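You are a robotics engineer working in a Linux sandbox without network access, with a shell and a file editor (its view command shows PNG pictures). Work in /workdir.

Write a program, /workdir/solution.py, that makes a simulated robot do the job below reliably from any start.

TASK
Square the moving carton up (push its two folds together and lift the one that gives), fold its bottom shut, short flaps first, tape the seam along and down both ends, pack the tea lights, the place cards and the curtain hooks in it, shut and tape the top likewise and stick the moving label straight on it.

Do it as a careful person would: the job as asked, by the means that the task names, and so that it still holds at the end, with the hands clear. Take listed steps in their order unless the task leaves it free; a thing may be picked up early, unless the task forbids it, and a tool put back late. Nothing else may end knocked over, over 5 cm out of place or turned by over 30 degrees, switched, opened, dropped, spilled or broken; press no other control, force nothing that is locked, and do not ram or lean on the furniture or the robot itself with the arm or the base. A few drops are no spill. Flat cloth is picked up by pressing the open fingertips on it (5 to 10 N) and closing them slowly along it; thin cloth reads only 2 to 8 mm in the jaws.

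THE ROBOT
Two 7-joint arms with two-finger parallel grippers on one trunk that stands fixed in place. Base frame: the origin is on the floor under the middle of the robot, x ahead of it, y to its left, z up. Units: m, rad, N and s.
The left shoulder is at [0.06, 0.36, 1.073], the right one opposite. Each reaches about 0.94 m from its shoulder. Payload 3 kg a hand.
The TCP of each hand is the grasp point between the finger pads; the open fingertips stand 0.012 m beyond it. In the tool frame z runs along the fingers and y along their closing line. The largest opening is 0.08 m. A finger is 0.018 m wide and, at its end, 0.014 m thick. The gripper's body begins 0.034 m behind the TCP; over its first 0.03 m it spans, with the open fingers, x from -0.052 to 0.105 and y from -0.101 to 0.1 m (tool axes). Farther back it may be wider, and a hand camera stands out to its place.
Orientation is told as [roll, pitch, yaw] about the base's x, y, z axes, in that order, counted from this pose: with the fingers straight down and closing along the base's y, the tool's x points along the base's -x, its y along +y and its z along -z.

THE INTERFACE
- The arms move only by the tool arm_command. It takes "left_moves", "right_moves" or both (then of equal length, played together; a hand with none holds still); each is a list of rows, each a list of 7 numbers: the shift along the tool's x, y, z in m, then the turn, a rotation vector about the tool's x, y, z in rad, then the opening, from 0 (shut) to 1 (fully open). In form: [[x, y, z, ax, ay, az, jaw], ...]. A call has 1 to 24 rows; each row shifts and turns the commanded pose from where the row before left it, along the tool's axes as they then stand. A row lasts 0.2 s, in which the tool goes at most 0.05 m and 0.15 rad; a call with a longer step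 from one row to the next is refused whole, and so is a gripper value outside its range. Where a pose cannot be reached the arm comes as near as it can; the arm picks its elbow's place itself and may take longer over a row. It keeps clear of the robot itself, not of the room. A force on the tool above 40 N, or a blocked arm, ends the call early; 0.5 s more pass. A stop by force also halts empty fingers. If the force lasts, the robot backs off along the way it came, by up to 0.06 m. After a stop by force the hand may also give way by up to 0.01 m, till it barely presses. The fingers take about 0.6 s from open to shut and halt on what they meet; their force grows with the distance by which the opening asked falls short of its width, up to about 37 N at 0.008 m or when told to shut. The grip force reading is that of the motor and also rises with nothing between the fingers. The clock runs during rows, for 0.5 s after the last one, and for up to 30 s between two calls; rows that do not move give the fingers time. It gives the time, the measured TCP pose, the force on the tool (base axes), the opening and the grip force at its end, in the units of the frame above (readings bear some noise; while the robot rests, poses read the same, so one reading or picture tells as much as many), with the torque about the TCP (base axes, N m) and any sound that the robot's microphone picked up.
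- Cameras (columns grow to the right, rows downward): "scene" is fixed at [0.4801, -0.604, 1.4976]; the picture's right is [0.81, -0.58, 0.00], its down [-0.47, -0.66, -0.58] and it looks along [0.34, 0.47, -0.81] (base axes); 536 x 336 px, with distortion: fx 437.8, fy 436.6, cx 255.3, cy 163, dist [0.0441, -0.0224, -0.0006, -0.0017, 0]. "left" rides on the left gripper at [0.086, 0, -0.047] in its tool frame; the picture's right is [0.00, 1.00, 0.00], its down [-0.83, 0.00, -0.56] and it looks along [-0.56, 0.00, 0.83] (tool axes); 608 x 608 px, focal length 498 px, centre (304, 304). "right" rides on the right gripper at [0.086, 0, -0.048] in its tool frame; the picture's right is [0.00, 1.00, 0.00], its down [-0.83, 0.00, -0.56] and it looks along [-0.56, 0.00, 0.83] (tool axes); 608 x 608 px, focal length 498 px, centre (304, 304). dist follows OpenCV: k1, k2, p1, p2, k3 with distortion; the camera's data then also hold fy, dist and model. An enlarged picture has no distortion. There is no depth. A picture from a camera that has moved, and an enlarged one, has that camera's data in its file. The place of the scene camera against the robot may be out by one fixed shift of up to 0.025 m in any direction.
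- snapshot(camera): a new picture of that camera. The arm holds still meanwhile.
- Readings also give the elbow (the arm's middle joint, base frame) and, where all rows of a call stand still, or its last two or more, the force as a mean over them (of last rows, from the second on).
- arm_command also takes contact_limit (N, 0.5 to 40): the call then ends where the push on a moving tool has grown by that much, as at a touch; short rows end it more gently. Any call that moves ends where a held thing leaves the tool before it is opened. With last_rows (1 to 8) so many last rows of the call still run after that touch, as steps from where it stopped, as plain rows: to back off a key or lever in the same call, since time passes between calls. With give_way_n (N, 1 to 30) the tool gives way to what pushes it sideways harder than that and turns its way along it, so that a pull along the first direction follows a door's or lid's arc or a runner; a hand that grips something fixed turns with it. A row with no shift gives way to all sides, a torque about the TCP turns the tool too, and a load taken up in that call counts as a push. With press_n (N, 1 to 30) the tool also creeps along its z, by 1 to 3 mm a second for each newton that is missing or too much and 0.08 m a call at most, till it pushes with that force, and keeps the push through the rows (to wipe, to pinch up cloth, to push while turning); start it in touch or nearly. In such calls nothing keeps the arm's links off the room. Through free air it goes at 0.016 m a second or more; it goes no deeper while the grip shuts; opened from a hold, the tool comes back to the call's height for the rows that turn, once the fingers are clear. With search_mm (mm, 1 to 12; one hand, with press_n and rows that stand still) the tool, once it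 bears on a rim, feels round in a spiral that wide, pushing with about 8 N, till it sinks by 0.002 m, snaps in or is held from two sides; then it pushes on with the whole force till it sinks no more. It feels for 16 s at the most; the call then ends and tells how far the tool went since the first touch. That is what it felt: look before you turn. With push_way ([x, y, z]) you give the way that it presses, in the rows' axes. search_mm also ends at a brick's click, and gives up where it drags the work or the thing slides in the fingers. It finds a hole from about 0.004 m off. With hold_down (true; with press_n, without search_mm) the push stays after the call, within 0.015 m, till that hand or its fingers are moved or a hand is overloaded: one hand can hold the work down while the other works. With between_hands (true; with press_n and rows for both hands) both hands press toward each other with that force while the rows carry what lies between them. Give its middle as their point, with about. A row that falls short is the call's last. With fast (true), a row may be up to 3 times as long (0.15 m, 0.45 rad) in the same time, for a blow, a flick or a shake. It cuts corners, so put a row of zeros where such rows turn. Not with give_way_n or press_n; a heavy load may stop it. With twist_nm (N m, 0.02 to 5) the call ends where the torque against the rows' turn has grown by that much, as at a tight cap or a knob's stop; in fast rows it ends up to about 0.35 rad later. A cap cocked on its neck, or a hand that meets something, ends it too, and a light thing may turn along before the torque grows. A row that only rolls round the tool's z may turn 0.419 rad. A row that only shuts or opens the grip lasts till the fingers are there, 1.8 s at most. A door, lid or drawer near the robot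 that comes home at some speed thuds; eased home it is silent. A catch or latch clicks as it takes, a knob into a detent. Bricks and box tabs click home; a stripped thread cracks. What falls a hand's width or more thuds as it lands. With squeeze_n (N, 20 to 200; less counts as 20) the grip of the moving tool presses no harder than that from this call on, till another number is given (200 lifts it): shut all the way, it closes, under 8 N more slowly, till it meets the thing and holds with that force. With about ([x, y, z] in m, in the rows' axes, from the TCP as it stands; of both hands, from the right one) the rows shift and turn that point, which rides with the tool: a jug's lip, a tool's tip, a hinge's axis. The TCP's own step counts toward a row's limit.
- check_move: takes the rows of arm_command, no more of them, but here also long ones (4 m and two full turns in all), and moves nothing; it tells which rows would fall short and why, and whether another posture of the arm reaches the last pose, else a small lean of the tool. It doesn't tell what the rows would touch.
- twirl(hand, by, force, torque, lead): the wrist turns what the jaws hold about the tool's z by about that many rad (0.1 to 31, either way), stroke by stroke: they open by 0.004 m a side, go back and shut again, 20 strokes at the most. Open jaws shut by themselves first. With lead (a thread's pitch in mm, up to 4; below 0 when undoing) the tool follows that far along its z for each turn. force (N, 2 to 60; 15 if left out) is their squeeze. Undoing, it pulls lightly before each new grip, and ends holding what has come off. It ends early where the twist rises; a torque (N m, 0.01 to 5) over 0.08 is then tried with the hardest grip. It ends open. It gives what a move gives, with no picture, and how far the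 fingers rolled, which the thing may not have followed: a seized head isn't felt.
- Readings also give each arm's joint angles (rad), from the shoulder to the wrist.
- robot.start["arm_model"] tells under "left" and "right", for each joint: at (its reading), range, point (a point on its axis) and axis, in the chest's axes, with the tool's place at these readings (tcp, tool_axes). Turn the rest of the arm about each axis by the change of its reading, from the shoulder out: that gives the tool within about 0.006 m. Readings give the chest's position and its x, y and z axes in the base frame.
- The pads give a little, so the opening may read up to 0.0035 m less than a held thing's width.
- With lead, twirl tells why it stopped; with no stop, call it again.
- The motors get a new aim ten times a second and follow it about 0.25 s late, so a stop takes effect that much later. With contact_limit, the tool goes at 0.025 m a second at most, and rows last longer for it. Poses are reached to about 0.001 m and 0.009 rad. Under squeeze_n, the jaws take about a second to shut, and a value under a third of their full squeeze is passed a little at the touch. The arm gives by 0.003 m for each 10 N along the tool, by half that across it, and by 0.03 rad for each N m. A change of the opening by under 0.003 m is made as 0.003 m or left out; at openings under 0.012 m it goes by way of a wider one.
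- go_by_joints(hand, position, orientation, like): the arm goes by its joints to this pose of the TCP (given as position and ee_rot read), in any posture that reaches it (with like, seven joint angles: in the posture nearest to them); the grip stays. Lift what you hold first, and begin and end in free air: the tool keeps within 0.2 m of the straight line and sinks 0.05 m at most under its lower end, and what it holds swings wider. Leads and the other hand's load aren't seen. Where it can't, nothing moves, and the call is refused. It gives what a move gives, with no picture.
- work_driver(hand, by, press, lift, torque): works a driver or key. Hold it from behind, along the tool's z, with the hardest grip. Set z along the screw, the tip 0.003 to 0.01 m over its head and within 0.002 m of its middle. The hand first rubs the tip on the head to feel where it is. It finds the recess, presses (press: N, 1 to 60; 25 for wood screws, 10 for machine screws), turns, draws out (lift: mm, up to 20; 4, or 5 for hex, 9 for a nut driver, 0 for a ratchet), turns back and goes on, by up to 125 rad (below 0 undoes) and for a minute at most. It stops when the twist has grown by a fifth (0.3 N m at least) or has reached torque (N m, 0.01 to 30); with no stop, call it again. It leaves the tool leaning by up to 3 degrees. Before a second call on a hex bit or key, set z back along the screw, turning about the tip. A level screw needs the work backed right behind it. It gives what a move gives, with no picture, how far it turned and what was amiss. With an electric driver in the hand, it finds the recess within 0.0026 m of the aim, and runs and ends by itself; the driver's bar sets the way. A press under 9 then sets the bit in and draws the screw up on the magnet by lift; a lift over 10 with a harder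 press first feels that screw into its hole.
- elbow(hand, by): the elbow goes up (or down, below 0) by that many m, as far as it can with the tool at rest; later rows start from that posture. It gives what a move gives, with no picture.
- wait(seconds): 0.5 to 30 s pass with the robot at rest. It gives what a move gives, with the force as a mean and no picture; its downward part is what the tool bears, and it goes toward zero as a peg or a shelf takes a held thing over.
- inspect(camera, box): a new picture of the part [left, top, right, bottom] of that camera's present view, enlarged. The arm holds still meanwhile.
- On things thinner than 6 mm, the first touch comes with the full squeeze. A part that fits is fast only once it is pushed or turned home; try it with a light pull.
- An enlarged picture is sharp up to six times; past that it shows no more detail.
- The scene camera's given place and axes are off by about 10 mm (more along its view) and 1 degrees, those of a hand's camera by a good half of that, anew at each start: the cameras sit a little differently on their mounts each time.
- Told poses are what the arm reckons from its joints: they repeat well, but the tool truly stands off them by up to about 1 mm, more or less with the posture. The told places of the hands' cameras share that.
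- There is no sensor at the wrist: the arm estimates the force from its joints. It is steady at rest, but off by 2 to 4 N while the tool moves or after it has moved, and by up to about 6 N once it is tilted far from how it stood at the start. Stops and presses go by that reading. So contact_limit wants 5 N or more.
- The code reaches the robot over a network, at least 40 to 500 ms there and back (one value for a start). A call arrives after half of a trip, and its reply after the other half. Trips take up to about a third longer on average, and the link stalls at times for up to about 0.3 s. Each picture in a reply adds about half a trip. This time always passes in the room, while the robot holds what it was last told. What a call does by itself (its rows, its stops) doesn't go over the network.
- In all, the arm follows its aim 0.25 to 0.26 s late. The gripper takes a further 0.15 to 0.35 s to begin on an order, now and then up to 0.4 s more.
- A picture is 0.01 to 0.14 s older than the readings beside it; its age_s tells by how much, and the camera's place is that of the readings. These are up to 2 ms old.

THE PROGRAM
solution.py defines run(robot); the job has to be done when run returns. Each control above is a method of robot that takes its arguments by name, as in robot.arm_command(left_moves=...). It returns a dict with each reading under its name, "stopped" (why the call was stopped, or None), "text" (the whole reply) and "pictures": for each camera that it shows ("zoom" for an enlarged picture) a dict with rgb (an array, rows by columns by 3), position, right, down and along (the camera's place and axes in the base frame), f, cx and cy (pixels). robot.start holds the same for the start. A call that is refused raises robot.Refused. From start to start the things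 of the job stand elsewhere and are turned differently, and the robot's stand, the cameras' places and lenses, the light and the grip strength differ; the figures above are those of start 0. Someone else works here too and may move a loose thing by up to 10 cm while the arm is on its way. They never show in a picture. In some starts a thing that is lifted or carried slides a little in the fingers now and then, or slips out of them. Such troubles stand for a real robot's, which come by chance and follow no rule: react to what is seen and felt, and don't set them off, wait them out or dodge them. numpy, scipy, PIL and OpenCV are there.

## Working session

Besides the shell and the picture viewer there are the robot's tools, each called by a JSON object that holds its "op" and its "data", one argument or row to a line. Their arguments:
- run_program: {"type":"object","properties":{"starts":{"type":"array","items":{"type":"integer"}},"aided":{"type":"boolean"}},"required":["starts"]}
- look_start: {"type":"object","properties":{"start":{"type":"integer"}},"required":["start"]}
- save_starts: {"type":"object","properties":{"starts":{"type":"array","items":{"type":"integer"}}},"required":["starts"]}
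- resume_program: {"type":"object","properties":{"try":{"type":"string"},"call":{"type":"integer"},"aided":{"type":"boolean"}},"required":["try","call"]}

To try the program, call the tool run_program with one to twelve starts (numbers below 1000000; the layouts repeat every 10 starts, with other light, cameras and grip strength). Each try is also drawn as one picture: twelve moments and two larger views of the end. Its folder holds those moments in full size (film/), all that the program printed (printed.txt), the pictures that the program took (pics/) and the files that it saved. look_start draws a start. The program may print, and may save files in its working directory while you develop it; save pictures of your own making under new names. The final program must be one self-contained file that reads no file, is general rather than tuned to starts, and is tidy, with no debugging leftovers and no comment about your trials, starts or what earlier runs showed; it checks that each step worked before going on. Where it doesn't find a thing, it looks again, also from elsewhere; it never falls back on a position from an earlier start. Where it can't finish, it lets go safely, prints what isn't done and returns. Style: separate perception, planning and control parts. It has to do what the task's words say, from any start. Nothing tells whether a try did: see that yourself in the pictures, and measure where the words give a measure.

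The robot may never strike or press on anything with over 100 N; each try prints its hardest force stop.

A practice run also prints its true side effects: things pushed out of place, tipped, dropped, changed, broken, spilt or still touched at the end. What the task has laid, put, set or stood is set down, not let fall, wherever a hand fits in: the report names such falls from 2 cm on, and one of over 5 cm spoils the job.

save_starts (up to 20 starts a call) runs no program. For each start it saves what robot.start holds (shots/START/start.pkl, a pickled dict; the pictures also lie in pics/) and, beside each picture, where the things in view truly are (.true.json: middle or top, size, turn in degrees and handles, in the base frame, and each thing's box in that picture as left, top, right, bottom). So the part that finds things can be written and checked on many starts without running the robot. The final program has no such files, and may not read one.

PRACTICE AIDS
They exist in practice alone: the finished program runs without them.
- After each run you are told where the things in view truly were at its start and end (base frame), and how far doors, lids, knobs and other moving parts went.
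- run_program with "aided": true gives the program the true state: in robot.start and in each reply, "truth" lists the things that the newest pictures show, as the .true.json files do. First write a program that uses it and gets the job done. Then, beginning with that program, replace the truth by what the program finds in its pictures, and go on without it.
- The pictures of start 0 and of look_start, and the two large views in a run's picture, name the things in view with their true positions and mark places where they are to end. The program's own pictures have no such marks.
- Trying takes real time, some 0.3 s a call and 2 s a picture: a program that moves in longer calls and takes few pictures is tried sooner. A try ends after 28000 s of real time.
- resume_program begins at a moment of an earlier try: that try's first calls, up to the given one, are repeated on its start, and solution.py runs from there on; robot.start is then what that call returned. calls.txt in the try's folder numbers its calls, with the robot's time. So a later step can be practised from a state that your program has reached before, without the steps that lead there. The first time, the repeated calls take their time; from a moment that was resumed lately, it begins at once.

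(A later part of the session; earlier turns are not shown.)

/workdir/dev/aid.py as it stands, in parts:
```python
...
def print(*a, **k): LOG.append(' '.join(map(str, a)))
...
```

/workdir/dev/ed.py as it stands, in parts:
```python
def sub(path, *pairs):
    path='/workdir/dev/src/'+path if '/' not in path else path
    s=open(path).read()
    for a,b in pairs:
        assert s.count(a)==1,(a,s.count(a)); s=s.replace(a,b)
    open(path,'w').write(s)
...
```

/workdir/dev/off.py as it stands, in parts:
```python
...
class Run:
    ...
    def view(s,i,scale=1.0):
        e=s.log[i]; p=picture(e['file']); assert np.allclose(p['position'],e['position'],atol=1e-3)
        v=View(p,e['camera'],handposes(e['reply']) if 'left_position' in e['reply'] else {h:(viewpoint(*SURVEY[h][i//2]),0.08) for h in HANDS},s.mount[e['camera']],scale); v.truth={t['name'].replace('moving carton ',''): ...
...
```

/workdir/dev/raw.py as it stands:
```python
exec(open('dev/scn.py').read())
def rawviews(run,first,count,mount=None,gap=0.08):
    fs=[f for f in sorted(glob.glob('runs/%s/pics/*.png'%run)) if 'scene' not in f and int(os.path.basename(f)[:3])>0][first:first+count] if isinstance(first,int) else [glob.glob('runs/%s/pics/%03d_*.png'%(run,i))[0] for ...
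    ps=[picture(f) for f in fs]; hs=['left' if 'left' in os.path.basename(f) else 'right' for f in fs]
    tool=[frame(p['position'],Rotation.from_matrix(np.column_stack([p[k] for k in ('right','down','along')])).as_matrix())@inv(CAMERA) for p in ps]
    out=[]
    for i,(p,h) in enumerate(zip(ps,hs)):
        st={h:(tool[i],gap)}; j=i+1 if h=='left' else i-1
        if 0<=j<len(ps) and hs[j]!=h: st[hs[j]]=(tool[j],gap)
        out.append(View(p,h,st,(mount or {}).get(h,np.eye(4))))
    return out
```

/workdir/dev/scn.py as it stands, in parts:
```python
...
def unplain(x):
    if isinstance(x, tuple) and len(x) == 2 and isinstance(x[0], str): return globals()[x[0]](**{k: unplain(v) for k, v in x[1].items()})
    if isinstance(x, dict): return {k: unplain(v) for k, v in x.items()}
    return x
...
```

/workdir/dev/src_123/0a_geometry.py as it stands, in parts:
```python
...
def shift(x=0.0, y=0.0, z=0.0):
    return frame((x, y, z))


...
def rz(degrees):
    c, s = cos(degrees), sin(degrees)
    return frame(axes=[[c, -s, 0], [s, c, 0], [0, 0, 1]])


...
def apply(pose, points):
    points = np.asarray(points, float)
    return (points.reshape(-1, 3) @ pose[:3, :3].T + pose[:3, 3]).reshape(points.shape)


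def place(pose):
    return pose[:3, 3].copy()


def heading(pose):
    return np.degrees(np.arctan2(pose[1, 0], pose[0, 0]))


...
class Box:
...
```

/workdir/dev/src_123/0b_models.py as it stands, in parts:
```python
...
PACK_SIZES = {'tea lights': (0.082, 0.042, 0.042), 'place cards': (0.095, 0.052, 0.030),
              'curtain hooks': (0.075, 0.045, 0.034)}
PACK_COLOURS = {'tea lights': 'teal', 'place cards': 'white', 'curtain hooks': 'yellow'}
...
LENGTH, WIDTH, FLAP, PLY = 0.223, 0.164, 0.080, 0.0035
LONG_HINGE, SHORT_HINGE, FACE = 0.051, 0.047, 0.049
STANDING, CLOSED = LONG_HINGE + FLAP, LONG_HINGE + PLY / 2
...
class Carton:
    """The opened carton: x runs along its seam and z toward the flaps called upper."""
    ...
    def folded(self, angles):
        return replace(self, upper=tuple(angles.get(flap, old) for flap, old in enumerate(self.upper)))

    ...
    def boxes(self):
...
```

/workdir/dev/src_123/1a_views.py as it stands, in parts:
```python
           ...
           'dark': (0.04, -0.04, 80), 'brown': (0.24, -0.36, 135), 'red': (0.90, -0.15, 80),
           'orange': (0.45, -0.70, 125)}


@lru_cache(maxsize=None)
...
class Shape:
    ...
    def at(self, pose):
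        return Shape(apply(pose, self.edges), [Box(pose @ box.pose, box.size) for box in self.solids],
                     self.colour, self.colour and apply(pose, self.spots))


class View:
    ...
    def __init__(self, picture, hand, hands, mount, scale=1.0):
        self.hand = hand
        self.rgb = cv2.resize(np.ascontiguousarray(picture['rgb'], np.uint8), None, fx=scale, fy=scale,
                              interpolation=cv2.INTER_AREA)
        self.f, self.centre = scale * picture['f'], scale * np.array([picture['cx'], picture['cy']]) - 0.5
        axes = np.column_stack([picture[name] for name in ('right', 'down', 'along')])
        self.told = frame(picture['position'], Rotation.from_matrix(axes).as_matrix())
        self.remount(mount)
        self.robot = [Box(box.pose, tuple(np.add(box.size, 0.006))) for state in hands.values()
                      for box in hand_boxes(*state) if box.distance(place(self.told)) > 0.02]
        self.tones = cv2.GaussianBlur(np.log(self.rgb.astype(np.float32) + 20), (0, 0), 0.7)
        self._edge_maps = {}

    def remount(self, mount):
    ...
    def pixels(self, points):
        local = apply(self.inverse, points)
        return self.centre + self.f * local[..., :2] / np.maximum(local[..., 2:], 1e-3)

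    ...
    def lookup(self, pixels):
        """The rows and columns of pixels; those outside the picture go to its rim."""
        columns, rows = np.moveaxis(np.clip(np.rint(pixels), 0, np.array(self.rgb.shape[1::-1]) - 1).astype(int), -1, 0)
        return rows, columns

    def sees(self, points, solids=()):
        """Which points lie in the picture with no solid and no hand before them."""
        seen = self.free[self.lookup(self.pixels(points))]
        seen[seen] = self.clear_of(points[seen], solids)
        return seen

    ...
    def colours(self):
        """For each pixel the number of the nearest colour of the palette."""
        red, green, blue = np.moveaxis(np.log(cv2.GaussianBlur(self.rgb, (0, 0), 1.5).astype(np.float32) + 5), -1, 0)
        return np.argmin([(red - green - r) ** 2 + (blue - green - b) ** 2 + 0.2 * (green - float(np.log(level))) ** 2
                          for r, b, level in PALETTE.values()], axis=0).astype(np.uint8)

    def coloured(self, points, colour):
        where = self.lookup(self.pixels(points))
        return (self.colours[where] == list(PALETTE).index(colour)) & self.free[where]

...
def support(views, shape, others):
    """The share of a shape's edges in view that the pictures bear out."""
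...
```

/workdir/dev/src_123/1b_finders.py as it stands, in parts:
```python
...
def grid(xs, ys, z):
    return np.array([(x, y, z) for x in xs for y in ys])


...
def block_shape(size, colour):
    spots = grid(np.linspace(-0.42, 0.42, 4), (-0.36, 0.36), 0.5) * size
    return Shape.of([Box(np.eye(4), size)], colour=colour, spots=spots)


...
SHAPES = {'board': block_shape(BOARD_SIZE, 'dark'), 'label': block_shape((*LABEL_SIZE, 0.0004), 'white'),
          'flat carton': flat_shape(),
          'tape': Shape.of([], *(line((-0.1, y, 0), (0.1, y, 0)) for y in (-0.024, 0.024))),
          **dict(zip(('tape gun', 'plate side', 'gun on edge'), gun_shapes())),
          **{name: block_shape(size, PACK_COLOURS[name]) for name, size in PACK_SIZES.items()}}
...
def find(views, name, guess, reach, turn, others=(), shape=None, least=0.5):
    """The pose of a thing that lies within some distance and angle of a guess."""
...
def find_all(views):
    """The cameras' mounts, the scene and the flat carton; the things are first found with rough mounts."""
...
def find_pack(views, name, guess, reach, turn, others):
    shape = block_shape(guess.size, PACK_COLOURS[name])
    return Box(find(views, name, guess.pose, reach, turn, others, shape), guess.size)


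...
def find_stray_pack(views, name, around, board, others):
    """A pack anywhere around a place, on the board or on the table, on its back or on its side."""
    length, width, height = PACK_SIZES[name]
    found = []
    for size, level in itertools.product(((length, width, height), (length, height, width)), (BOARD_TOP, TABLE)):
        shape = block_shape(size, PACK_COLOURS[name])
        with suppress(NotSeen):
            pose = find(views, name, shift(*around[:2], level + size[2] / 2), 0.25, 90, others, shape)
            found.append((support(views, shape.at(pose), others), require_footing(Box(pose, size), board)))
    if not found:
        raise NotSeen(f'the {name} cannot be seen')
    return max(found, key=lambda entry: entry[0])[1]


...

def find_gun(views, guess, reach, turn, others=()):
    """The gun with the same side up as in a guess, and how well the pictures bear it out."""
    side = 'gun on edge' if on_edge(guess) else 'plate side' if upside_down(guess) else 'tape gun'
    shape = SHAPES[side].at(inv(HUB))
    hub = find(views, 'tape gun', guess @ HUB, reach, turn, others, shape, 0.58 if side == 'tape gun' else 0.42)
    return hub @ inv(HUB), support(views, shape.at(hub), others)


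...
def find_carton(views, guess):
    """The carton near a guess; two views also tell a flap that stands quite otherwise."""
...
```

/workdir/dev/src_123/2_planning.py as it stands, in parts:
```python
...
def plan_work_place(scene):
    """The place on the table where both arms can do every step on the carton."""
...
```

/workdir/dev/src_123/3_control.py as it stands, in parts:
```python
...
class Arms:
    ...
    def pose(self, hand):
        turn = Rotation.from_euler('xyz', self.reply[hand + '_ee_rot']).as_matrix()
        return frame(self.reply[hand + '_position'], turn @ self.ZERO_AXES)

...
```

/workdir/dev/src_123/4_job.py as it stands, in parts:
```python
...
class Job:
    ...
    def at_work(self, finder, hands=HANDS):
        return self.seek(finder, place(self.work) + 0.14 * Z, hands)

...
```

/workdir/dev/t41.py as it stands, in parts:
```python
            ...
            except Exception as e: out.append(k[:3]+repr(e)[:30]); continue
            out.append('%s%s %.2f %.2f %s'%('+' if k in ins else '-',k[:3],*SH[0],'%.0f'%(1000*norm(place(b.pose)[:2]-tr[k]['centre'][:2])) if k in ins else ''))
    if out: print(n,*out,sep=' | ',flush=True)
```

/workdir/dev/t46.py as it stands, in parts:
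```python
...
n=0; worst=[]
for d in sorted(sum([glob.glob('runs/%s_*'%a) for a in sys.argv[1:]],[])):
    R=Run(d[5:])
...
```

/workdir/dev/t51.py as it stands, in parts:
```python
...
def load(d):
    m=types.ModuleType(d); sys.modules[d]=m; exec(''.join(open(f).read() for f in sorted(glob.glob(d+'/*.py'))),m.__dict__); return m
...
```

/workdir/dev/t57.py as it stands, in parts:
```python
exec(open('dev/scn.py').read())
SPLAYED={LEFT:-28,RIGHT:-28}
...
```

View /workdir/v/a.png

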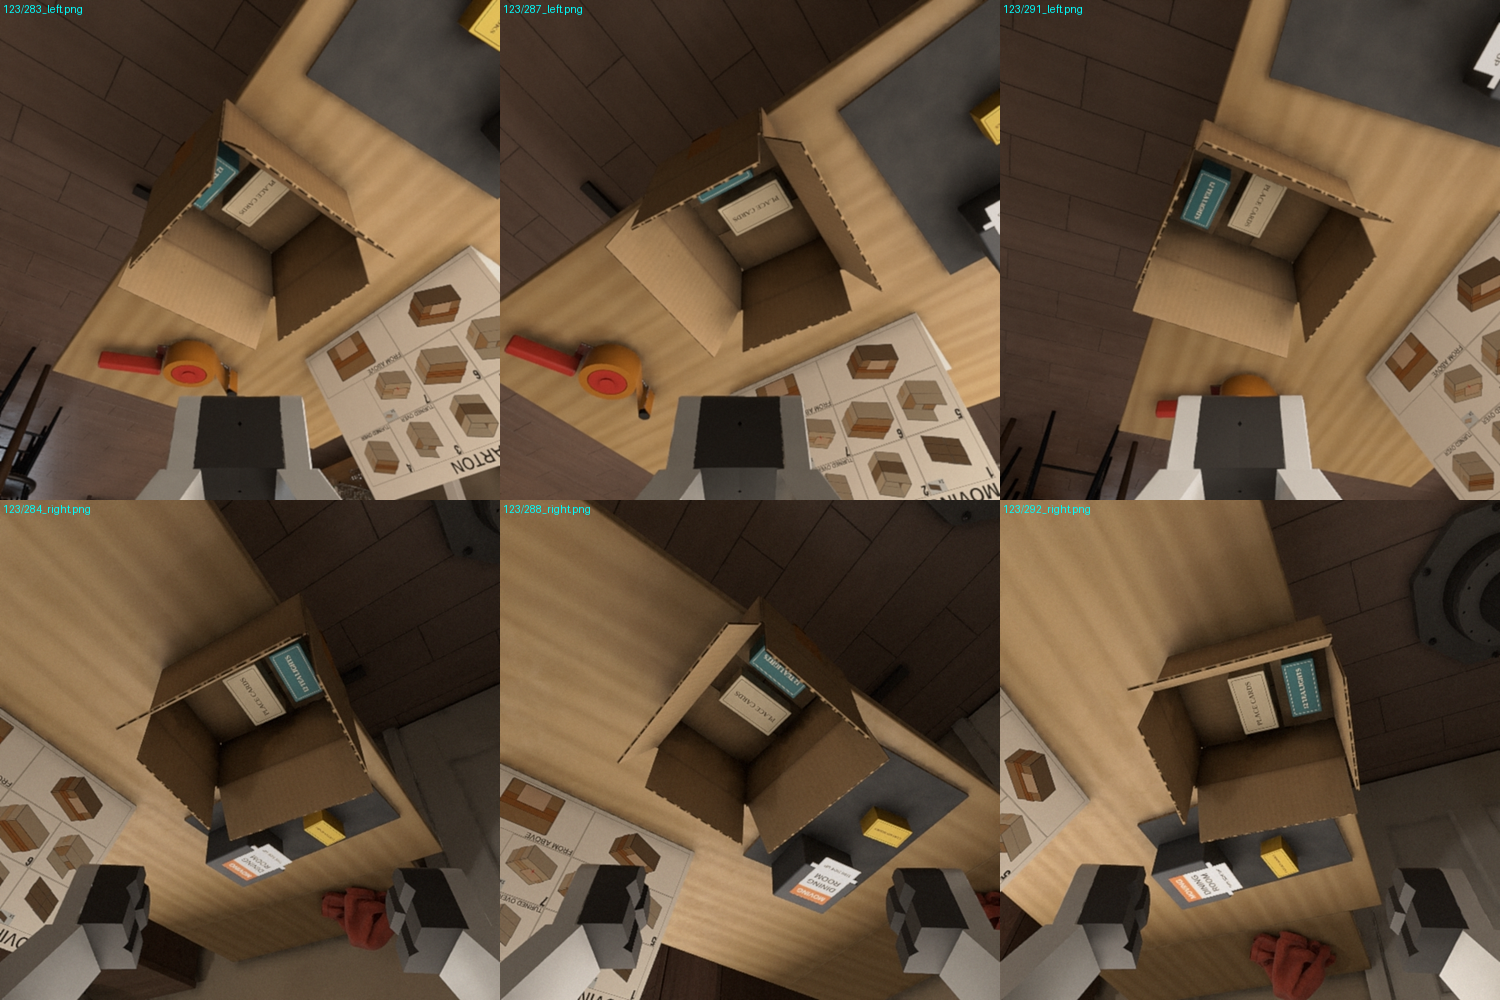

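```bash
cd /workdir && cat dev/rec.py dev/aid.py; ls runs | grep -v '^0[0-8]' | tr '\n' ' '; head -c 1500 runs/121_start118/log.txt
```

```text
import pickle
np.set_printoptions(precision=3, suppress=True, linewidth=170)
class Recorder:
    """dev only: logs pictures' places and the truth"""
    def __init__(s, robot):
        s._r = robot; s.start = robot.start; s.Refused = robot.Refused; s.truth = {}; s.log = []; s.calls = 0; s.tag = ''; s.fresh = {}
        s.note(robot.start); s.last = robot.start
    def note(s, r):
        for t in r.get('truth') or []:
            s.truth[t['name'].replace('moving carton ', '')] = t; s.fresh[t['name'].replace('moving carton ', '')] = s.calls
    def __getattr__(s, name):
        f = getattr(s._r, name)
        def call(**kw):
            r = f(**kw); s.calls += 1; s.note(r)
            if 'left_position' in r: s.last = r
            if name == 'snapshot':
                p = r['pictures'][kw['camera']]
                s.log.append(dict(call=s.calls, tag=s.tag, camera=kw['camera'], position=np.array(p['position']), truth=r.get('truth'), reply={k: v for k, v in s.last.items() if k not in ('pictures', 'truth', 'text', 'arm_model')}))
            return r
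        return call
    def save(s, **more):
        pickle.dump(dict(log=s.log, **more), open('rec.pkl', 'wb'))
import base64, traceback, builtins, sys, time
LOG = []
def print(*a, **k): LOG.append(' '.join(map(str, a)))
REC = None
def short(M): return '(%.3f %.3f %.3f|%.0f)' % (*place(M), heading(M))
def tpose(t, d=0): return frame(t['centre']) @ rz(t['yaw'] + d)
def near_yaw(M, guess): return M if guess is None or M[:3, 0] @ guess[:3, 0] > 0 else M @ rz(180)
def err(a, b, per=360): return '(%.0f %.0f %.1f)' % (*((place(a) - place(b))[:2] * 1000), wrap(heading(a) - heading(b), per))
def true_flat():
    F = tpose(REC.truth['moving carton'], 90) @ shift(0, -0.08); F[2, 3] = TABLE; return F
def true_gun():
    t = REC.truth['red tape gun']
    return frame(t['handles'][0]) @ rz(t['yaw'] - 90) @ shift(0.034, 0.2366)
def true_carton(guess):
    T = REC.truth; t = T['moving carton']; z = t['centre'][2]; bottom_up = z > 0.84
    recent = max(('left wall', 'right wall', 'back wall'), key=lambda k: REC.fresh.get(k, -1))
    th = T[recent]['now'] if recent != 'back wall' else 180 - T[recent]['now']
    if bottom_up:
        F = rz(t['yaw'] + 180); c = np.array(t['centre']) - WIDTH / 2 * apply(F, (cos(th), sin(th), 0))
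    else:
        F = rz(wrap(t['yaw'], 180)); c = np.array(t['centre']) - WIDTH / 2 * apply(F, (cos(180 - th), sin(180 - th), 0)); th = 180 - th
    c[2] = TABLE + (STANDING if bottom_up else CLOSED)
    C = Carton(near_yaw(frame(c) @ F, guess.pose), th, guess.upper, guess.lower); up = {}
    for k, f in T.items():
        if k.endswith('bottom flap' if bottom_up else 'top flap') and REC.fresh[k] >= REC.calls - 2:
            up[min(FLAPS, key=lambda i: norm(place(C.wall(i)[0])[:2] - f['pivot'][:2]))] = f['now']
    return C.folded(up), up
def plain(x):
    if isinstance(x, (Box, Carton, Scene)): return (type(x).__name__, {k: plain(v) for k, v in x.__dict__.items()})
    if isinstance(x, dict): return {k: plain(v) for k, v in x.items()}
    return x
def unplain(x):
    if isinstance(x, tuple) and len(x) == 2 and isinstance(x[0], str): return globals()[x[0]](**{k: unplain(v) for k, v in x[1].items()})
    if isinstance(x, dict): return {k: unplain(v) for k, v in x.items()}
    return x
def told(kind, views, guess, result, **more):
    REC.queries.append(dict(kind=kind, views=[v.index for v in views], guess=pickle.dumps(plain(guess)), result=pickle.dumps(plain(result)), **more))
SHARE = [0]; DEPTH = [0]
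_require = require
def require(views, name, shape, others, least):
    SHARE[0] = support(views, shape, others); _require(views, name, shape, others, least)
def pics(views): return 'p' + ','.join(str(v.index) for v in views)
def truth_of(name):
    key = {'flat carton': 'moving carton', 'tape gun': 'red tape gun', 'label': 'moving label'}.get(name, name)
    if key not in REC.truth or REC.fresh[key] < REC.calls - 2: return None
    return true_flat() if name == 'flat carton' else true_gun() if name == 'tape gun' else tpose(REC.truth[key], 90 * (name == 'label'))
_find = find
def find(views, name, guess, reach, turn, *a, **k):
    if DEPTH[0]: return _find(views, name, guess, reach, turn, *a, **k)
    T = truth_of(name); R = None
    try:
        R = _find(views, name, guess, reach, turn, *a, **k); return R
    except NotSeen:
        if name in LENIENT and reach < 0.02: return guess
        raise
    finally:
        told('find', views, guess, T, name=name, found=R, reach=reach, turn=turn, scale=views[0].rgb.shape[0] / 608)
        print('  %s %s r%.2f s%.2f' % (name, pics(views), reach, SHARE[0]), 'NOTSEEN' if R is None else 'moved ' + err(R, guess, 180), '' if T is None else 'err ' + err(guess if R is None else R, T, 180))
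_find_all = find_all
def find_all(views):
    DEPTH[0] += 1
    try: m, S, F = _find_all(views)
    finally: DEPTH[0] -= 1
    told('scene', views, None, S)
    if 'moving label' in REC.truth: print('  scene', 'edge %.3f' % S.table_edge, 'flat', err(F, true_flat()), 'gun', err(S.gun, true_gun()), 'label', err(S.label, tpose(REC.truth['moving label'], 90)), *(err(b.pose, tpose(REC.truth[n]), 180) for n, b in S.packs.items()))
    return m, S, F
_find_carton = find_carton
def find_carton(views, guess):
    C = None
    try: C = _find_carton(views, guess); return C
    finally:
        line = '  carton %s s%.2f ' % (pics(views), SHARE[0]) + ('NOTSEEN' if C is None else '%s moved %s c%.0f %s' % (short(C.pose), err(C.pose, guess.pose), C.corner, np.round(C.upper).astype(int)))
        T, seen = true_carton(guess) if 'moving carton' in REC.truth else (None, {}); told('carton', views, guess, T, seen=seen, found=plain(C))
        if T is not None:
            c = C or guess; line += ' err %s c%+.0f %s tilt %s' % (err(c.pose, T.pose), c.corner - T.corner, [int(c.upper[i] - seen[i]) if i in seen else '' for i in FLAPS], REC.truth['moving carton']['tilt'])
        print(line)
_find_held_gun = find_held_gun
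def find_held_gun(views, hand, grip):
    G = None; T = None; guess = hand @ inv(grip)
    try: G = _find_held_gun(views, hand, grip); return G
    finally:
        f = lambda G: 'NOTSEEN' if G is None else '%s %.1f' % (np.round(place(inv(guess) @ G) * 1000, 1), np.degrees(turn_between(guess, G))[0])
        if 'red tape gun' in REC.truth:
            t = REC.truth['red tape gun']; mk = lambda p: guess @ shift(-0.034, -0.185 + p[1], p[2]) @ rx(p[0] * 1000) @ shift(0.034, 0.185)
            T = mk(least_squares(lambda p: np.r_[apply(mk(p), (-0.034, -0.2366, 0)) - t['handles'][0], apply(mk(p), (-0.0512, -0.1431, 0)) - t['centre']], np.zeros(3)).x)
        told('held', views, guess, T, found=G); print('  held gun %s s%.2f' % (pics(views), SHARE[0]), f(G), '' if T is None else 'true ' + f(T))
_look = Job.look
def look(self, *hands, **k):
    views = _look(self, *hands, **k)
    for i, v in enumerate(views): v.index = len(REC.log) - len(views) + i
    return views
Job.look = look
_move = Arms.move
QLO, QHI = np.array([[-2.86234, 2.86234], [-1.72788, 1.72788], [-2.86234, 2.86234], [0.10472, 3.03687], [-2.86234, 2.86234], [-0.57596, 3.12414], [-3.64774, 2.07694]]).T
def move(self, *a, **k):
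    f = sys._getframe(1); inner = f.f_code.co_name
    while f.f_code.co_name in ('together', 'grip', 'move', 'lower'): f = f.f_back
    n = len(self.heard); r = None
    try: r = _move(self, *a, **k); return r
    finally:
        line = ' TOUCH' if r else ''
        for h in HANDS:
            F = self.force(h); e = (place(self.pose(h)) - place(self.aim[h])) * 1000
            if norm(F) > 6.5 or norm(e) > 3.5: line += ' %s F%s e%s' % (h[0], np.round(F).astype(int), np.round(e).astype(int))
            q = np.array(self.reply[h + '_joint angles']); m = np.minimum(q - QLO, QHI - q)
            if (h in k or h in (k.get('jaws') or ()) or len(a) == 2) and (m.min() < 0.12 or f.f_code.co_name == 'open_and_stand'): line += ' %s%s q%s' % (h[0], ' LIM%d' % (m.argmin() + 1) if m.min() < 0.12 else '', str(np.round(q, 1)).replace('  ', ' '))
            if inner == 'grip' and k['jaws'].get(h) == 0: line += ' gap %.4f' % self.gap(h)
        if f.f_code.co_name in SNAP:
            REC.snapshot(camera='scene'); t = REC.truth['moving carton']
            line += ' | p%d c%s y%.0f t%.0f w%s' % (len(REC.log), np.round(t['centre'], 3), t['yaw'], t['tilt'], [round(REC.truth[k]['now']) for k in ('left wall', 'right wall') if REC.fresh.get(k) == REC.calls])
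        if line or self.heard[n:]: print('   #%d %s:%d' % (REC.calls + CALL0, f.f_code.co_name, f.f_lineno), line, ' '.join(sorted(set(self.heard[n:].replace('heard:', ' ').replace(',', ' ').split()))))
Arms.move = move
_order0 = Arms._order
def _order(self, control, **k):
    r = _order0(self, control, **k); f = sys._getframe(1)
    while f.f_code.co_name in ('together', 'grip', 'move', 'lower', '_play'): f = f.f_back
    for l in self.reply['text'].splitlines():
        if 'short by' in l or 'reach' in l: print('   ~~ #%d %s:%d' % (REC.calls + CALL0, f.f_code.co_name, f.f_lineno), l.replace(', approached as far as the arm can', '')[:170])
    return r
Arms._order = _order
_init = Trouble.__init__
def init(self, *a):
    _init(self, *a); f = sys._getframe(1); st = []
    while f and f.f_code.co_name not in ('persist', 'run'): st.append('%s:%d' % (f.f_code.co_name, f.f_lineno)); f = f.f_back
    if not isinstance(self, NotSeen): print('   !! #%d' % (REC.calls + CALL0), str(a[0])[:150], [s for s in st if not s.startswith(('move', 'together', 'ensure'))][:3], *(np.round(JOB.arms.reply[h + '_joint angles'], 1) for h in HANDS))
Trouble.__init__ = init
STATE_KEYS = ('mount', 'scene', 'flat', 'carton', 'work', 'standing_spot', 'packed', 'gun_home', 'gun_aside', 'gun_grip', 'taken')
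LENIENT = ()
def finale(job): pass
def run(robot):
    global REC, JOB
    REC = Recorder(robot); REC.queries = []; JOB = job = Job(REC); states = {}; ok = True
    if STATE:
        st = pickle.loads(base64.b64decode(STATE)); job.arms.posture = st.pop('posture'); aim = st.pop('aim'); job.arms.aim = {h: aim[h] if apart(aim[h], job.arms.aim[h])[0] < 0.02 else job.arms.aim[h] for h in HANDS}; job.arms.jaw = st.pop('jaw'); REC.truth = {**st.pop('truth'), **REC.truth}; REC.fresh = {k: -9 for k in REC.truth}
        for k, v in st.items(): setattr(job, k, unplain(v))
    def keep(i): states[i] = (REC.calls + CALL0, pickle.dumps(dict({k: plain(getattr(job, k)) for k in STATE_KEYS}, posture=job.arms.posture, aim=job.arms.aim, jaw=job.arms.jaw, truth=REC.truth)))
    try:
        for i, (name, step) in list(enumerate(job.steps()))[FIRST:LAST]:
            if i > FIRST: job.arms.wait(0.5)
            keep(i); REC.tag = name; print('== %d %s (call %d, %.0f s)' % (i, name, REC.calls + CALL0, job.arms.reply['time']))
            ok = job.persist(name, step)
            if not ok: job.give_up(); break
        if ok: job.arms.wait(0.5); keep(min(LAST, 22)); REC.tag = 'finale'; finale(job)
    except Exception as e:
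        ok = False; print('CRASH', repr(e), [(f.name, f.lineno) for f in traceback.extract_tb(e.__traceback__)][1:][-4:])
    REC.save(mount=job.mount, states=states, queries=REC.queries); open('log.txt', 'w').write('\n'.join(LOG) + '\n')
    builtins.print('OK' if ok else 'FAILED', *[l[:90] for l in LOG if l.startswith(('Could', 'CRASH', 'The'))][:5], sep=' | ')
090_start79 091_start79 092_start50 092_start53 092_start81 092_start82 092_start84 092_start85 092_start86 092_start87 093_start50 094_start85 095_start53 096_start53 096_start82 096_start84 096_start85 096_start88 096_start89 096_start96 096_start97 097_start82 098_start78 099_start78 100_start78 101_start78 102_start78 103_start78 104_start78 105_start78 106_start78 107_start78 108_start78 109_start25 109_start27 109_start33 109_start41 109_start50 109_start52 109_start78 109_start79 110_start41 111_start41 112_start26 112_start33 112_start41 112_start57 112_start59 112_start70 112_start78 112_start94 113_start100 113_start101 113_start102 113_start103 113_start104 113_start105 113_start106 113_start107 114_start104 115_start104 116_start104 117_start108 117_start109 117_start110 117_start111 117_start112 117_start113 117_start114 117_start115 118_start109 119_start0 120_start109 121_start116 121_start117 121_start118 121_start119 121_start120 121_start121 121_start122 121_start123 122_start124 122_start125 122_start126 122_start127 122_start128 122_start129 122_start130 122_start131 123_start132 123_start133 123_start134 123_start135 123_start136 123_start137 123_start138 123_start139 f104 f109 == 0 look round (call 0, 0 s)
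  scene edge 0.554 flat (-0 -1 0.2) gun (-1 -1 -0.0) label (-2 0 -0.1) (-1 0 -0.3) (-1 0 -0.4) (-1 0 -0.3)
== 1 make room for the carton (call 19, 40 s)
  flat carton p12,13 r0.12 s0.79 moved (0 0 -0.0) err (-0 -1 0.2)
  tape gun p14 r0.12 s0.75 moved (0 1 0.5) err (-100 71 0.5)
   #29 take:1716  gap 0.0218 
  tape gun p15 r0.12 s0.76 moved (-2 -0 0.1) err (-100 71 0.1)
  flat carton p16,17 r0.12 s0.79 moved (0 0 0.0) err (-0 -0 0.2)
   #44 drag:1738  r F[0 0 8] e[0 0 0] 
   #45 drag:1739  r F[ 1 -3  7] e[0 0 0] 
  flat carton p18,19 r0.12 s0.78 moved (3 -2 -0.1) err (-1 0 0.1)
== 2 square the carton up (call 51, 96 s)
  flat carton p20,21 r0.01 s0.57 moved (-5 -0 0.5) err (-6 0 0.7)
   #58 pinch_flat:1773  l F[ 0 14  0] e[3 6 1] r F[ -1 -15   0] e[ 0 -7  1] 
   #60 pinch_flat:1775  l F[-1  6 -3] e[1 2 0] r F[ 2 -7  0] e[ 0 -3  0] 
   #61 open_and_stand:1782  l q[-0.1 1.5 1.2 1.2 -0.6 0.7 -1.1] r q[ 0.  0.7 -0.5 1.7 1.1 1.5 0.7] 
   #62 open_and_stand:1782  l LIM2 q[-0.1 1.7 1.4 1.2 0.2 0.6 -1.9] r q[-0.3 0.9 -0.3 1.5 1.4 1.9 0.6] 
   #63 open_and_stand:1782  l F[-4 11 -2] e[3 6 2] l q[-0.1 1.5 1.2 1.1 0.5 0.7 -2. ] r F[ -2 -11   1] e[ 1 -6  0] r q[-0.2 0.8 -0.2 1.6 1.5 1.8 0.6] 
   #64 open_and_stand:1786  l F[-4 12 -1] e[3 6 2] l q[-0.1 1.5 1.2 1.1 0.5 0.7 -2. ] r F[  0 -11   0] e[ 0 -6 -1] r q[-0.2 0.8 -0.3 1.7 1.5 1.8 0.7] 
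   #65 open_and_stand:1787  l F[-5 12 -1] e[2 6 2] l q[-0.1 1.5 1.4 1.4 0.6 0.3 -2.1] r F[  0 -11   1] e[ 0 -6 -1] r q[-
```

```bash
cd /workdir && cat > dev/t58.py <<'EOF'
exec(open('dev/raw.py').read())
run='123_start137'; mount,S,F=find_all(rawviews(run,0,12)); W=plan_work_place(S)
C=Carton(W@shift(z=CLOSED),lower=(90,)*4).folded({LEFT:-28,RIGHT:-28})
for ids in ((283,284),(287,288),(291,292)):
    V=rawviews(run,ids,0,mount,0.05); C=find_carton(V,C); size=PACK_SIZES['place cards']
    guess=C.pose@shift(0,0,PLY/2-SHORT_HINGE+size[2]/2)@rz(90)
    for col in ('white',None):
        sh=block_shape(size,col); p=find(V,'x',guess,0.07,90,C.boxes(),sh,0); s=block_shape(size,'white').at(p)
        print(ids,col,place(p),round(heading(p)),'support %.2f'%support(V,s,C.boxes()),[(v.coloured(s.spots,'white')[v.sees(s.spots,C.boxes())]).astype(int) for v in V],[np.median(v.rgb[v.lookup(v.pixels(s.spots))],axis=0) for v in V])
EOF
export OMP_NUM_THREADS=1 OPENBLAS_NUM_THREADS=1; python3 dev/t58.py
```

```text
(283, 284) white [ 0.594 -0.237  0.762] 86 support 0.48 [array([0, 0, 0, 0, 0]), array([0, 1, 0, 0, 0, 0, 0, 0])] [array([39.5, 30. , 22. ]), array([27., 23., 15.])]
(283, 284) None [ 0.646 -0.259  0.762] 85 support 0.71 [array([0, 0, 0, 0, 0, 0, 0, 0]), array([0, 0, 0, 0, 0, 0, 0, 0])] [array([168. , 145.5, 113. ]), array([154.5, 134. , 106.5])]
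(287, 288) white [ 0.594 -0.238  0.762] 85 support 0.55 [array([0, 0, 0, 0, 0]), array([0, 0, 0, 0, 0, 0])] [array([40. , 28. , 15.5]), array([43., 34., 21.])]
(287, 288) None [ 0.645 -0.258  0.762] 85 support 0.68 [array([0, 0, 0, 0, 0, 0, 0, 0]), array([0, 0, 0, 0, 0, 0, 0, 0])] [array([164.5, 142. , 111.5]), array([162. , 141. , 111.5])]
(291, 292) white [ 0.597 -0.252  0.762] 88 support 0.48 [array([0, 0, 0, 0, 0, 0, 0, 0]), array([0, 0, 0, 0, 0, 0, 0, 0])] [array([42.5, 33.5, 22.5]), array([36.5, 28. , 16.5])]
(291, 292) None [ 0.647 -0.258  0.762] 85 support 0.67 [array([0, 0, 0, 0, 0, 0, 0, 0]), array([0, 1, 0, 0, 0, 0, 0, 0])] [array([157. , 135.5, 106. ]), array([168., 146., 115.])]
```

```bash
cd /workdir && cat > dev/t59.py <<'EOF'
exec(open('dev/scn.py').read())
out=[]
runs=[d[5:] for p in ('080','085','092','096','109','112','121') for d in sorted(glob.glob('runs/%s_*'%p))]
for n in runs:
    try: R=Run(n)
    except Exception as e: print(n,'skip',repr(e)[:50]); continue
    C=None
    for q in R.rec['queries']:
        if q['kind']=='carton':
            try: C=unplain(q['found']) if q.get('found') is not None else unplain(pickle.loads(q['result']))
            except Exception: C=None
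        if q['kind']!='find' or q.get('found') is None: continue
        name=q['name']; P=q['found']
        if name not in PACK_SIZES and name!='label': continue
        if q.get('scale',1)!=1 and name!='label': continue
        inside=name in PACK_SIZES and C is not None and norm((place(P)-place(C.pose))[:2])<0.11
        sh=SHAPES[name].at(P); others=C.boxes() if C is not None and name!='label' else []
        for i in q['views']:
            v=R.view(i); seen=v.sees(sh.spots,others); blur=cv2.GaussianBlur(v.rgb,(0,0),1.5)
            row=dict(run=n,name=name,inside=inside,reach=q['reach'],i=i,rgb=blur[v.lookup(v.pixels(sh.spots))][seen],hit=v.coloured(sh.spots,sh.colour)[seen],sup=support([v],sh,others),k=id(q))
            if inside:
                fl=apply(C.pose,grid((0.05,0.07,0.09),(-0.05,0.05),-SHORT_HINGE)); s=v.sees(fl,others); row['floor']=blur[v.lookup(v.pixels(fl))][s]
            out.append(row)
pickle.dump(out,open('dev/col.pkl','wb')); print(len(out))
EOF
export OMP_NUM_THREADS=1 OPENBLAS_NUM_THREADS=1; time python3 dev/t59.py
```

```text
813
real	0m27.730s
user	0m24.014s
sys	0m3.812s
```

```bash
cd /workdir && cat > dev/t60.py <<'EOF'
import pickle,numpy as np
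np.set_printoptions(precision=2,suppress=True,linewidth=170)
D=pickle.load(open('dev/col.pkl','rb'))
def ch(rgb):
    l=np.log(np.median(rgb,axis=0)+5); return l[0]-l[1],l[2]-l[1],np.exp(l[1])
for name in ('tea lights','place cards','curtain hooks','label'):
    for inside in (False,True):
        rows=[r for r in D if r['name']==name and r['inside']==inside and len(r['rgb'])>2]
        if not rows: continue
        c=np.array([ch(r['rgb']) for r in rows]); h=np.array([r['hit'].mean() for r in rows]); s=np.array([r['sup'] for r in rows])
        P=lambda x:np.percentile(x,(0,3,50,97,100))
        print(name,inside,len(rows),'r',P(c[:,0]),'b',P(c[:,1]),'g',P(c[:,2]).round(),'\n     hit',np.percentile(h,(0,3,10,25,50)),'sup',np.percentile(s,(0,3,10,50)))
        if inside:
            f=np.array([ch(r['floor']) for r in rows if len(r['floor'])>1]); print('     floor r',P(f[:,0]),'b',P(f[:,1]),'g',P(f[:,2]).round())
        print('     low:',[(r['run'],r['i'],round(r['hit'].mean(),2)) for r in sorted(rows,key=lambda r:r['hit'].mean())[:6]])
EOF
python3 dev/t60.py
```

```text
tea lights False 94 r [-0.48 -0.45 -0.4  -0.36 -0.35] b [-0.01  0.01  0.04  0.08  0.08] g [124. 143. 165. 191. 209.] 
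     hit [1. 1. 1. 1. 1.] sup [0.68 0.69 0.7  0.72]
     low: [('085_start71', 48, np.float64(1.0)), ('085_start71', 53, np.float64(1.0)), ('085_start71', 64, np.float64(1.0)), ('085_start72', 49, np.float64(1.0)), ('085_start72', 56, np.float64(1.0)), ('085_start72', 66, np.float64(1.0))]
tea lights True 78 r [-0.43 -0.41 -0.33 -0.24 -0.19] b [-0.05 -0.03  0.01  0.06  0.06] g [ 95. 109. 129. 148. 153.] 
     hit [0.75 0.77 0.83 1.   1.  ] sup [0.39 0.48 0.55 0.65]Traceback (most recent call last):
  File "/workdir/dev/t60.py", line 14, in <module>
    f=np.array([ch(r['floor']) for r in rows if len(r['floor'])>1]); print('     floor r',P(f[:,0]),'b',P(f[:,1]),'g',P(f[:,2]).round())
                                                                                            ~^^^^^
IndexError: too many indices for array: array is 1-dimensional, but 2 were indexed
```

```bash
cd /workdir && sed -i "s/        if inside:/        if 0:/; s/round(r\['hit'\].mean(),2))/float(round(r['hit'].mean(),2)))/" dev/t60.py && python3 dev/t60.py
```

```text
tea lights False 94 r [-0.48 -0.45 -0.4  -0.36 -0.35] b [-0.01  0.01  0.04  0.08  0.08] g [124. 143. 165. 191. 209.] 
     hit [1. 1. 1. 1. 1.] sup [0.68 0.69 0.7  0.72]
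     low: [('085_start71', 48, 1.0), ('085_start71', 53, 1.0), ('085_start71', 64, 1.0), ('085_start72', 49, 1.0), ('085_start72', 56, 1.0), ('085_start72', 66, 1.0)]
tea lights True 78 r [-0.43 -0.41 -0.33 -0.24 -0.19] b [-0.05 -0.03  0.01  0.06  0.06] g [ 95. 109. 129. 148. 153.] 
     hit [0.75 0.77 0.83 1.   1.  ] sup [0.39 0.48 0.55 0.65]
     low: [('085_start71', 70, 0.75), ('121_start119', 59, 0.75), ('121_start121', 59, 0.75), ('085_start76', 66, 0.8), ('092_start53', 58, 0.8), ('096_start89', 58, 0.8)]
place cards False 141 r [-0.03 -0.03  0.01  0.05  0.05] b [-0.15 -0.14 -0.09 -0.01 -0.  ] g [181. 215. 244. 257. 259.] 
     hit [1. 1. 1. 1. 1.] sup [0.78 0.78 0.79 0.8 ]
     low: [('085_start71', 48, 1.0), ('085_start71', 53, 1.0), ('085_start71', 64, 1.0), ('085_start71', 71, 1.0), ('085_start72', 49, 1.0), ('085_start72', 56, 1.0)]
place cards True 78 r [0.04 0.05 0.1  0.13 0.17] b [-0.23 -0.22 -0.18 -0.13 -0.12] g [123. 145. 173. 203. 220.] 
     hit [0.12 0.54 0.71 0.75 1.  ] sup [0.43 0.48 0.52 0.64]
     low: [('121_start116', 65, 0.12), ('112_start70', 75, 0.25), ('096_start97', 65, 0.5), ('085_start71', 77, 0.62), ('085_start76', 83, 0.62), ('096_start85', 75, 0.62)]
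curtain hooks False 229 r [0.   0.01 0.11 0.17 0.2 ] b [-1.   -0.92 -0.77 -0.63 -0.61] g [145. 156. 216. 251. 254.] 
     hit [0.75 1.   1.   1.   1.  ] sup [0.38 0.58 0.75 0.76]
     low: [('121_start116', 81, 0.75), ('121_start116', 82, 0.75), ('121_start116', 83, 0.75), ('121_start116', 84, 0.75), ('121_start116', 84, 0.75), ('085_start71', 48, 1.0)]
curtain hooks True 78 r [0.16 0.18 0.23 0.26 0.3 ] b [-1.06 -1.05 -0.85 -0.72 -0.69] g [129. 139. 162. 196. 210.] 
     hit [0.75 0.79 0.96 1.   1.  ] sup [0.57 0.59 0.65 0.73]
     low: [('092_start53', 75, 0.75), ('096_start53', 76, 0.75), ('109_start33', 128, 0.75), ('085_start76', 93, 0.88), ('096_start85', 86, 0.88), ('109_start52', 100, 0.88)]
label False 106 r [0.02 0.03 0.08 0.14 0.2 ] b [-0.09 -0.08 -0.02  0.02  0.03] g [172. 197. 229. 247. 253.] 
     hit [0.62 0.75 0.75 0.75 0.75] sup [0.53 0.56 0.63 0.75]
     low: [('121_start116', 113, 0.62), ('085_start71', 125, 0.75), ('085_start71', 126, 0.75), ('085_start72', 112, 0.75), ('085_start73', 99, 0.75), ('085_start73', 100, 0.75)]
```

```bash
cd /workdir && python3 - <<'EOF'
exec(open('dev/ed.py').read())
sub('1a_views.py',
('''           'orange': (0.45, -0.70, 125)}
''','''           'orange': (0.45, -0.70, 125)}
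SHADE = (0.79, 0.74, 0.68)  # the share of red, green and blue light that gets into the carton
'''),
('''        self._edge_maps = {}
''','''        self.light = (1, 1, 1)
        self._edge_maps = {}
'''),
('''        red, green, blue = np.moveaxis(np.log(cv2.GaussianBlur(self.rgb, (0, 0), 1.5).astype(np.float32) + 5), -1, 0)
''','''        lit = cv2.GaussianBlur(self.rgb, (0, 0), 1.5) / np.float32(self.light)
        red, green, blue = np.moveaxis(np.log(lit + 5), -1, 0)
'''))
sub('1b_finders.py',
('''def find_gun(views, guess''','''def find_stowed_pack(views, name, guess, carton):
    """A pack in the carton, where the light is dim and brownish."""
    for view in views:
        view.light = SHADE
    return find(views, name, guess.pose, 0.07, 90, carton.boxes(), block_shape(guess.size, PACK_COLOURS[name]), 0.4)


def find_gun(views, guess'''))
sub('4_job.py',
('''        with suppress(NotSeen):
            return bool(self.at_work(lambda views: find_pack(views, name, guess, 0.07, 90, self.carton.boxes())))
        return False
''','''        try:
            self.at_work(partial(find_stowed_pack, name=name, guess=guess, carton=self.carton))
        except NotSeen:
            return False
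        return True
'''))
EOF
cat > dev/t61.py <<'EOF'
exec(open('dev/scn.py').read())
SH=[0,0]; _r=require
def require(views,name,shape,others,least):
    hits=[view.coloured(shape.spots,shape.colour)[view.sees(shape.spots,others)] for view in views] if shape.colour else [[1]]
    SH[:]=support(views,shape,others),sum(map(np.sum,hits))/max(sum(map(len,hits)),3); _r(views,name,shape,others,least)
def trial(V,name,guess,C):
    try: P=find_stowed_pack(V,name,guess,C); r='ok '
    except NotSeen: P=None; r='no '
    return P,r+'%.2f %.2f'%tuple(SH)
if sys.argv[1]=='137':
    exec(open('dev/raw.py').read().split('\n',1)[1])
    run='123_start137'; mount,S,F=find_all(rawviews(run,0,12)); W=plan_work_place(S)
    C=Carton(W@shift(z=CLOSED),lower=(90,)*4).folded({LEFT:-28,RIGHT:-28})
    for ids in ((283,284),(287,288),(291,292)):
        V=rawviews(run,ids,0,mount,0.05); C=find_carton(V,C); size=PACK_SIZES['place cards']
        print(trial(V,'place cards',Box(C.pose@shift(0,0,PLY/2-SHORT_HINGE+size[2]/2)@rz(90),size),C)[1])
    sys.exit()
runs=[d[5:] for p in sys.argv[1:] for d in sorted(glob.glob('runs/%s_*'%p))]; names=list(PACK_SIZES)
for n in runs:
    R=Run(n); C=None; line=n
    for q in R.rec['queries']:
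        if q['kind']=='carton' and q.get('found') is not None: C=unplain(q['found'])
        if q['kind']=='find' and q['name'] in PACK_SIZES and abs(q['reach']-0.07)<1e-6 and q['found'] is not None:
            V=[R.view(i) for i in q['views']]; name=q['name']; g=pickle.loads(q['guess']); P,t=trial(V,name,Box(g,PACK_SIZES[name]),C)
            line+=' | %s %s d%.0f'%(name[0],t,-1 if P is None else 1000*norm(place(P)-place(q['found'])))
            k=names.index(name)
            if k<2:
                size=PACK_SIZES[names[k+1]]; line+=' next:'+trial(V,names[k+1],Box(C.pose@shift(0,0,PLY/2-SHORT_HINGE+0.028*k+size[2]/2)@rz(90),size),C)[1]
    print(line,flush=True)
EOF
export OMP_NUM_THREADS=1 OPENBLAS_NUM_THREADS=1; python3 dev/t61.py 137; (python3 dev/t61.py 085 092 121 > /tmp/a.txt & python3 dev/t61.py 096 109 112 > /tmp/b.txt; wait); cat /tmp/a.txt /tmp/b.txt
```

```text
ok 0.71 1.00
ok 0.68 1.00
ok 0.67 1.00
085_start71 | t ok 0.69 0.92 d0 next:no 0.52 0.00 | p ok 0.68 1.00 d0 next:no 0.41 0.00 | c ok 0.78 1.00 d0
085_start72 | t ok 0.74 1.00 d0 next:no 0.53 0.00 | p ok 0.75 1.00 d0 next:no 0.49 0.00 | c ok 0.81 1.00 d0
085_start73 | t ok 0.75 1.00 d0 next:no 0.39 0.00 | p ok 0.59 1.00 d0 next:no 0.42 0.00 | c ok 0.74 1.00 d0
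085_start74 | t ok 0.76 1.00 d0 next:no 0.36 0.06 | p ok 0.73 1.00 d0 next:no 0.41 0.00 | c ok 0.79 1.00 d0
085_start76 | t ok 0.66 0.92 d0 next:no 0.45 0.00 | p ok 0.75 1.00 d0 next:no 0.50 0.00 | c ok 0.77 1.00 d0
085_start77 | t ok 0.73 1.00 d3 next:no 0.49 0.00 | p ok 0.72 1.00 d0 next:no 0.52 0.00 | c ok 0.80 1.00 d0
085_start78
085_start79 | t ok 0.76 1.00 d0 next:no 0.66 0.00 | p ok 0.70 1.00 d0 next:no 0.42 0.00 | c ok 0.72 1.00 d0
092_start50
092_start53 | t ok 0.76 1.00 d0 next:no 0.46 0.00 | p ok 0.76 1.00 d0 next:no 0.47 0.00 | c ok 0.78 0.94 d0
092_start81 | t ok 0.71 1.00 d0 next:no 0.47 0.00 | p ok 0.61 1.00 d0 next:no 0.34 0.00 | c ok 0.75 1.00 d0
092_start82
092_start84
092_start85
092_start86
092_start87
121_start116 | t ok 0.74 1.00 d0 next:no 0.47 0.00 | p ok 0.75 1.00 d0 next:no 0.42 0.00 | c ok 0.77 1.00 d0
121_start117 | t ok 0.75 1.00 d0 next:no 0.31 0.00 | p ok 0.68 1.00 d0 next:no 0.42 0.00 | c ok 0.76 1.00 d0
121_start118 | t ok 0.65 1.00 d2 next:no 0.44 0.06 | p ok 0.74 1.00 d0 next:no 0.42 0.00 | c ok 0.75 1.00 d0
121_start119 | t ok 0.70 1.00 d0 next:no 0.44 0.00 | p ok 0.74 1.00 d0 next:no 0.40 0.00 | c ok 0.79 1.00 d0
121_start120 | t ok 0.76 1.00 d0 next:no 0.39 0.00 | p ok 0.74 1.00 d0 next:no 0.42 0.00 | c ok 0.78 1.00 d0
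121_start121 | t ok 0.77 0.85 d0 next:no 0.46 0.08 | p ok 0.76 1.00 d0 next:no 0.45 0.00 | c ok 0.82 1.00 d0
121_start122 | t ok 0.71 1.00 d0 next:no 0.44 0.00 | p ok 0.74 1.00 d0 next:no 0.35 0.00 | c ok 0.78 1.00 d0
121_start123 | t ok 0.75 1.00 d0 next:no 0.31 0.06 | p ok 0.74 1.00 d0 next:no 0.44 0.00 | c ok 0.77 1.00 d0
096_start53 | t ok 0.76 1.00 d0 next:no 0.48 0.00 | p ok 0.76 1.00 d0 next:no 0.47 0.00 | c ok 0.80 1.00 d0
096_start82
096_start84 | t ok 0.77 1.00 d0 next:no 0.46 0.00 | p ok 0.72 1.00 d0 next:no 0.51 0.00 | c ok 0.79 1.00 d0
096_start85 | t ok 0.71 1.00 d0 next:no 0.56 0.00 | p ok 0.74 1.00 d0 next:no 0.41 0.00 | c ok 0.74 1.00 d0
096_start88 | t ok 0.78 1.00 d0 next:no 0.51 0.00 | p ok 0.76 1.00 d0 next:no 0.52 0.00 | c ok 0.81 1.00 d0
096_start89 | t ok 0.74 1.00 d0 next:no 0.36 0.07 | p ok 0.71 1.00 d0 next:no 0.48 0.00 | c ok 0.78 1.00 d0
096_start96 | t ok 0.74 1.00 d0 next:no 0.35 0.00 | p ok 0.71 1.00 d0 next:no 0.45 0.00 | c ok 0.81 1.00 d0
096_start97 | t ok 0.74 1.00 d0 next:no 0.37 0.15 | p ok 0.73 1.00 d0 next:no 0.46 0.00 | c ok 0.78 1.00 d0
109_start25 | t ok 0.78 1.00 d0 next:no 0.44 0.07 | p ok 0.72 1.00 d0 next:no 0.50 0.00 | c ok 0.82 1.00 d0
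109_start27 | t ok 0.64 1.00 d0 next:no 0.37 0.12 | p ok 0.74 1.00 d0 next:no 0.46 0.00 | c ok 0.77 1.00 d0
109_start33 | t ok 0.73 1.00 d0 next:no 0.49 0.00 | p ok 0.76 1.00 d6 next:no 0.40 0.00 | c ok 0.77 0.94 d0
109_start41
109_start50 | t ok 0.66 1.00 d0 next:no 0.40 0.00 | p ok 0.64 1.00 d0 next:no 0.43 0.00 | c ok 0.73 1.00 d0
109_start52 | t ok 0.81 1.00 d0 next:no 0.45 0.00 | p ok 0.76 1.00 d0 next:no 0.58 0.00 | c ok 0.78 1.00 d0
109_start78 | t ok 0.76 1.00 d0 next:no 0.41 0.06 | p ok 0.76 1.00 d0 next:no 0.53 0.00 | c ok 0.74 1.00 d0
109_start79 | t ok 0.75 1.00 d0 next:no 0.35 0.00 | p ok 0.69 1.00 d0 next:no 0.42 0.00 | c ok 0.73 1.00 d0
112_start26 | t ok 0.74 1.00 d0 next:no 0.49 0.00 | p ok 0.70 1.00 d0 next:no 0.46 0.00 | c ok 0.75 1.00 d0
112_start33 | t ok 0.72 1.00 d0 next:no 0.49 0.00 | p ok 0.76 1.00 d0 next:no 0.51 0.00 | c ok 0.75 1.00 d0
112_start41 | t ok 0.74 1.00 d0 next:no 0.43 0.06 | p ok 0.75 1.00 d0 next:no 0.48 0.00 | c ok 0.79 1.00 d0
112_start57 | t ok 0.75 1.00 d0 next:no 0.50 0.00 | p ok 0.75 1.00 d0 next:no 0.58 0.00 | c ok 0.80 1.00 d0
112_start59 | t ok 0.77 1.00 d0 next:no 0.43 0.00 | p ok 0.70 1.00 d0 next:no 0.52 0.00 | c ok 0.82 1.00 d0
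112_start70 | t ok 0.76 1.00 d0 next:no 0.37 0.00 | p ok 0.74 1.00 d0 next:no 0.44 0.00 | c ok 0.71 1.00 d0
112_start78 | t ok 0.78 1.00 d0 next:no 0.35 0.00 | p ok 0.77 1.00 d0 next:no 0.44 0.00 | c ok 0.81 1.00 d0
112_start94 | t ok 0.77 1.00 d0 next:no 0.44 0.00 | p ok 0.75 1.00 d0 next:no 0.37 0.00 | c ok 0.79 1.00 d0
```

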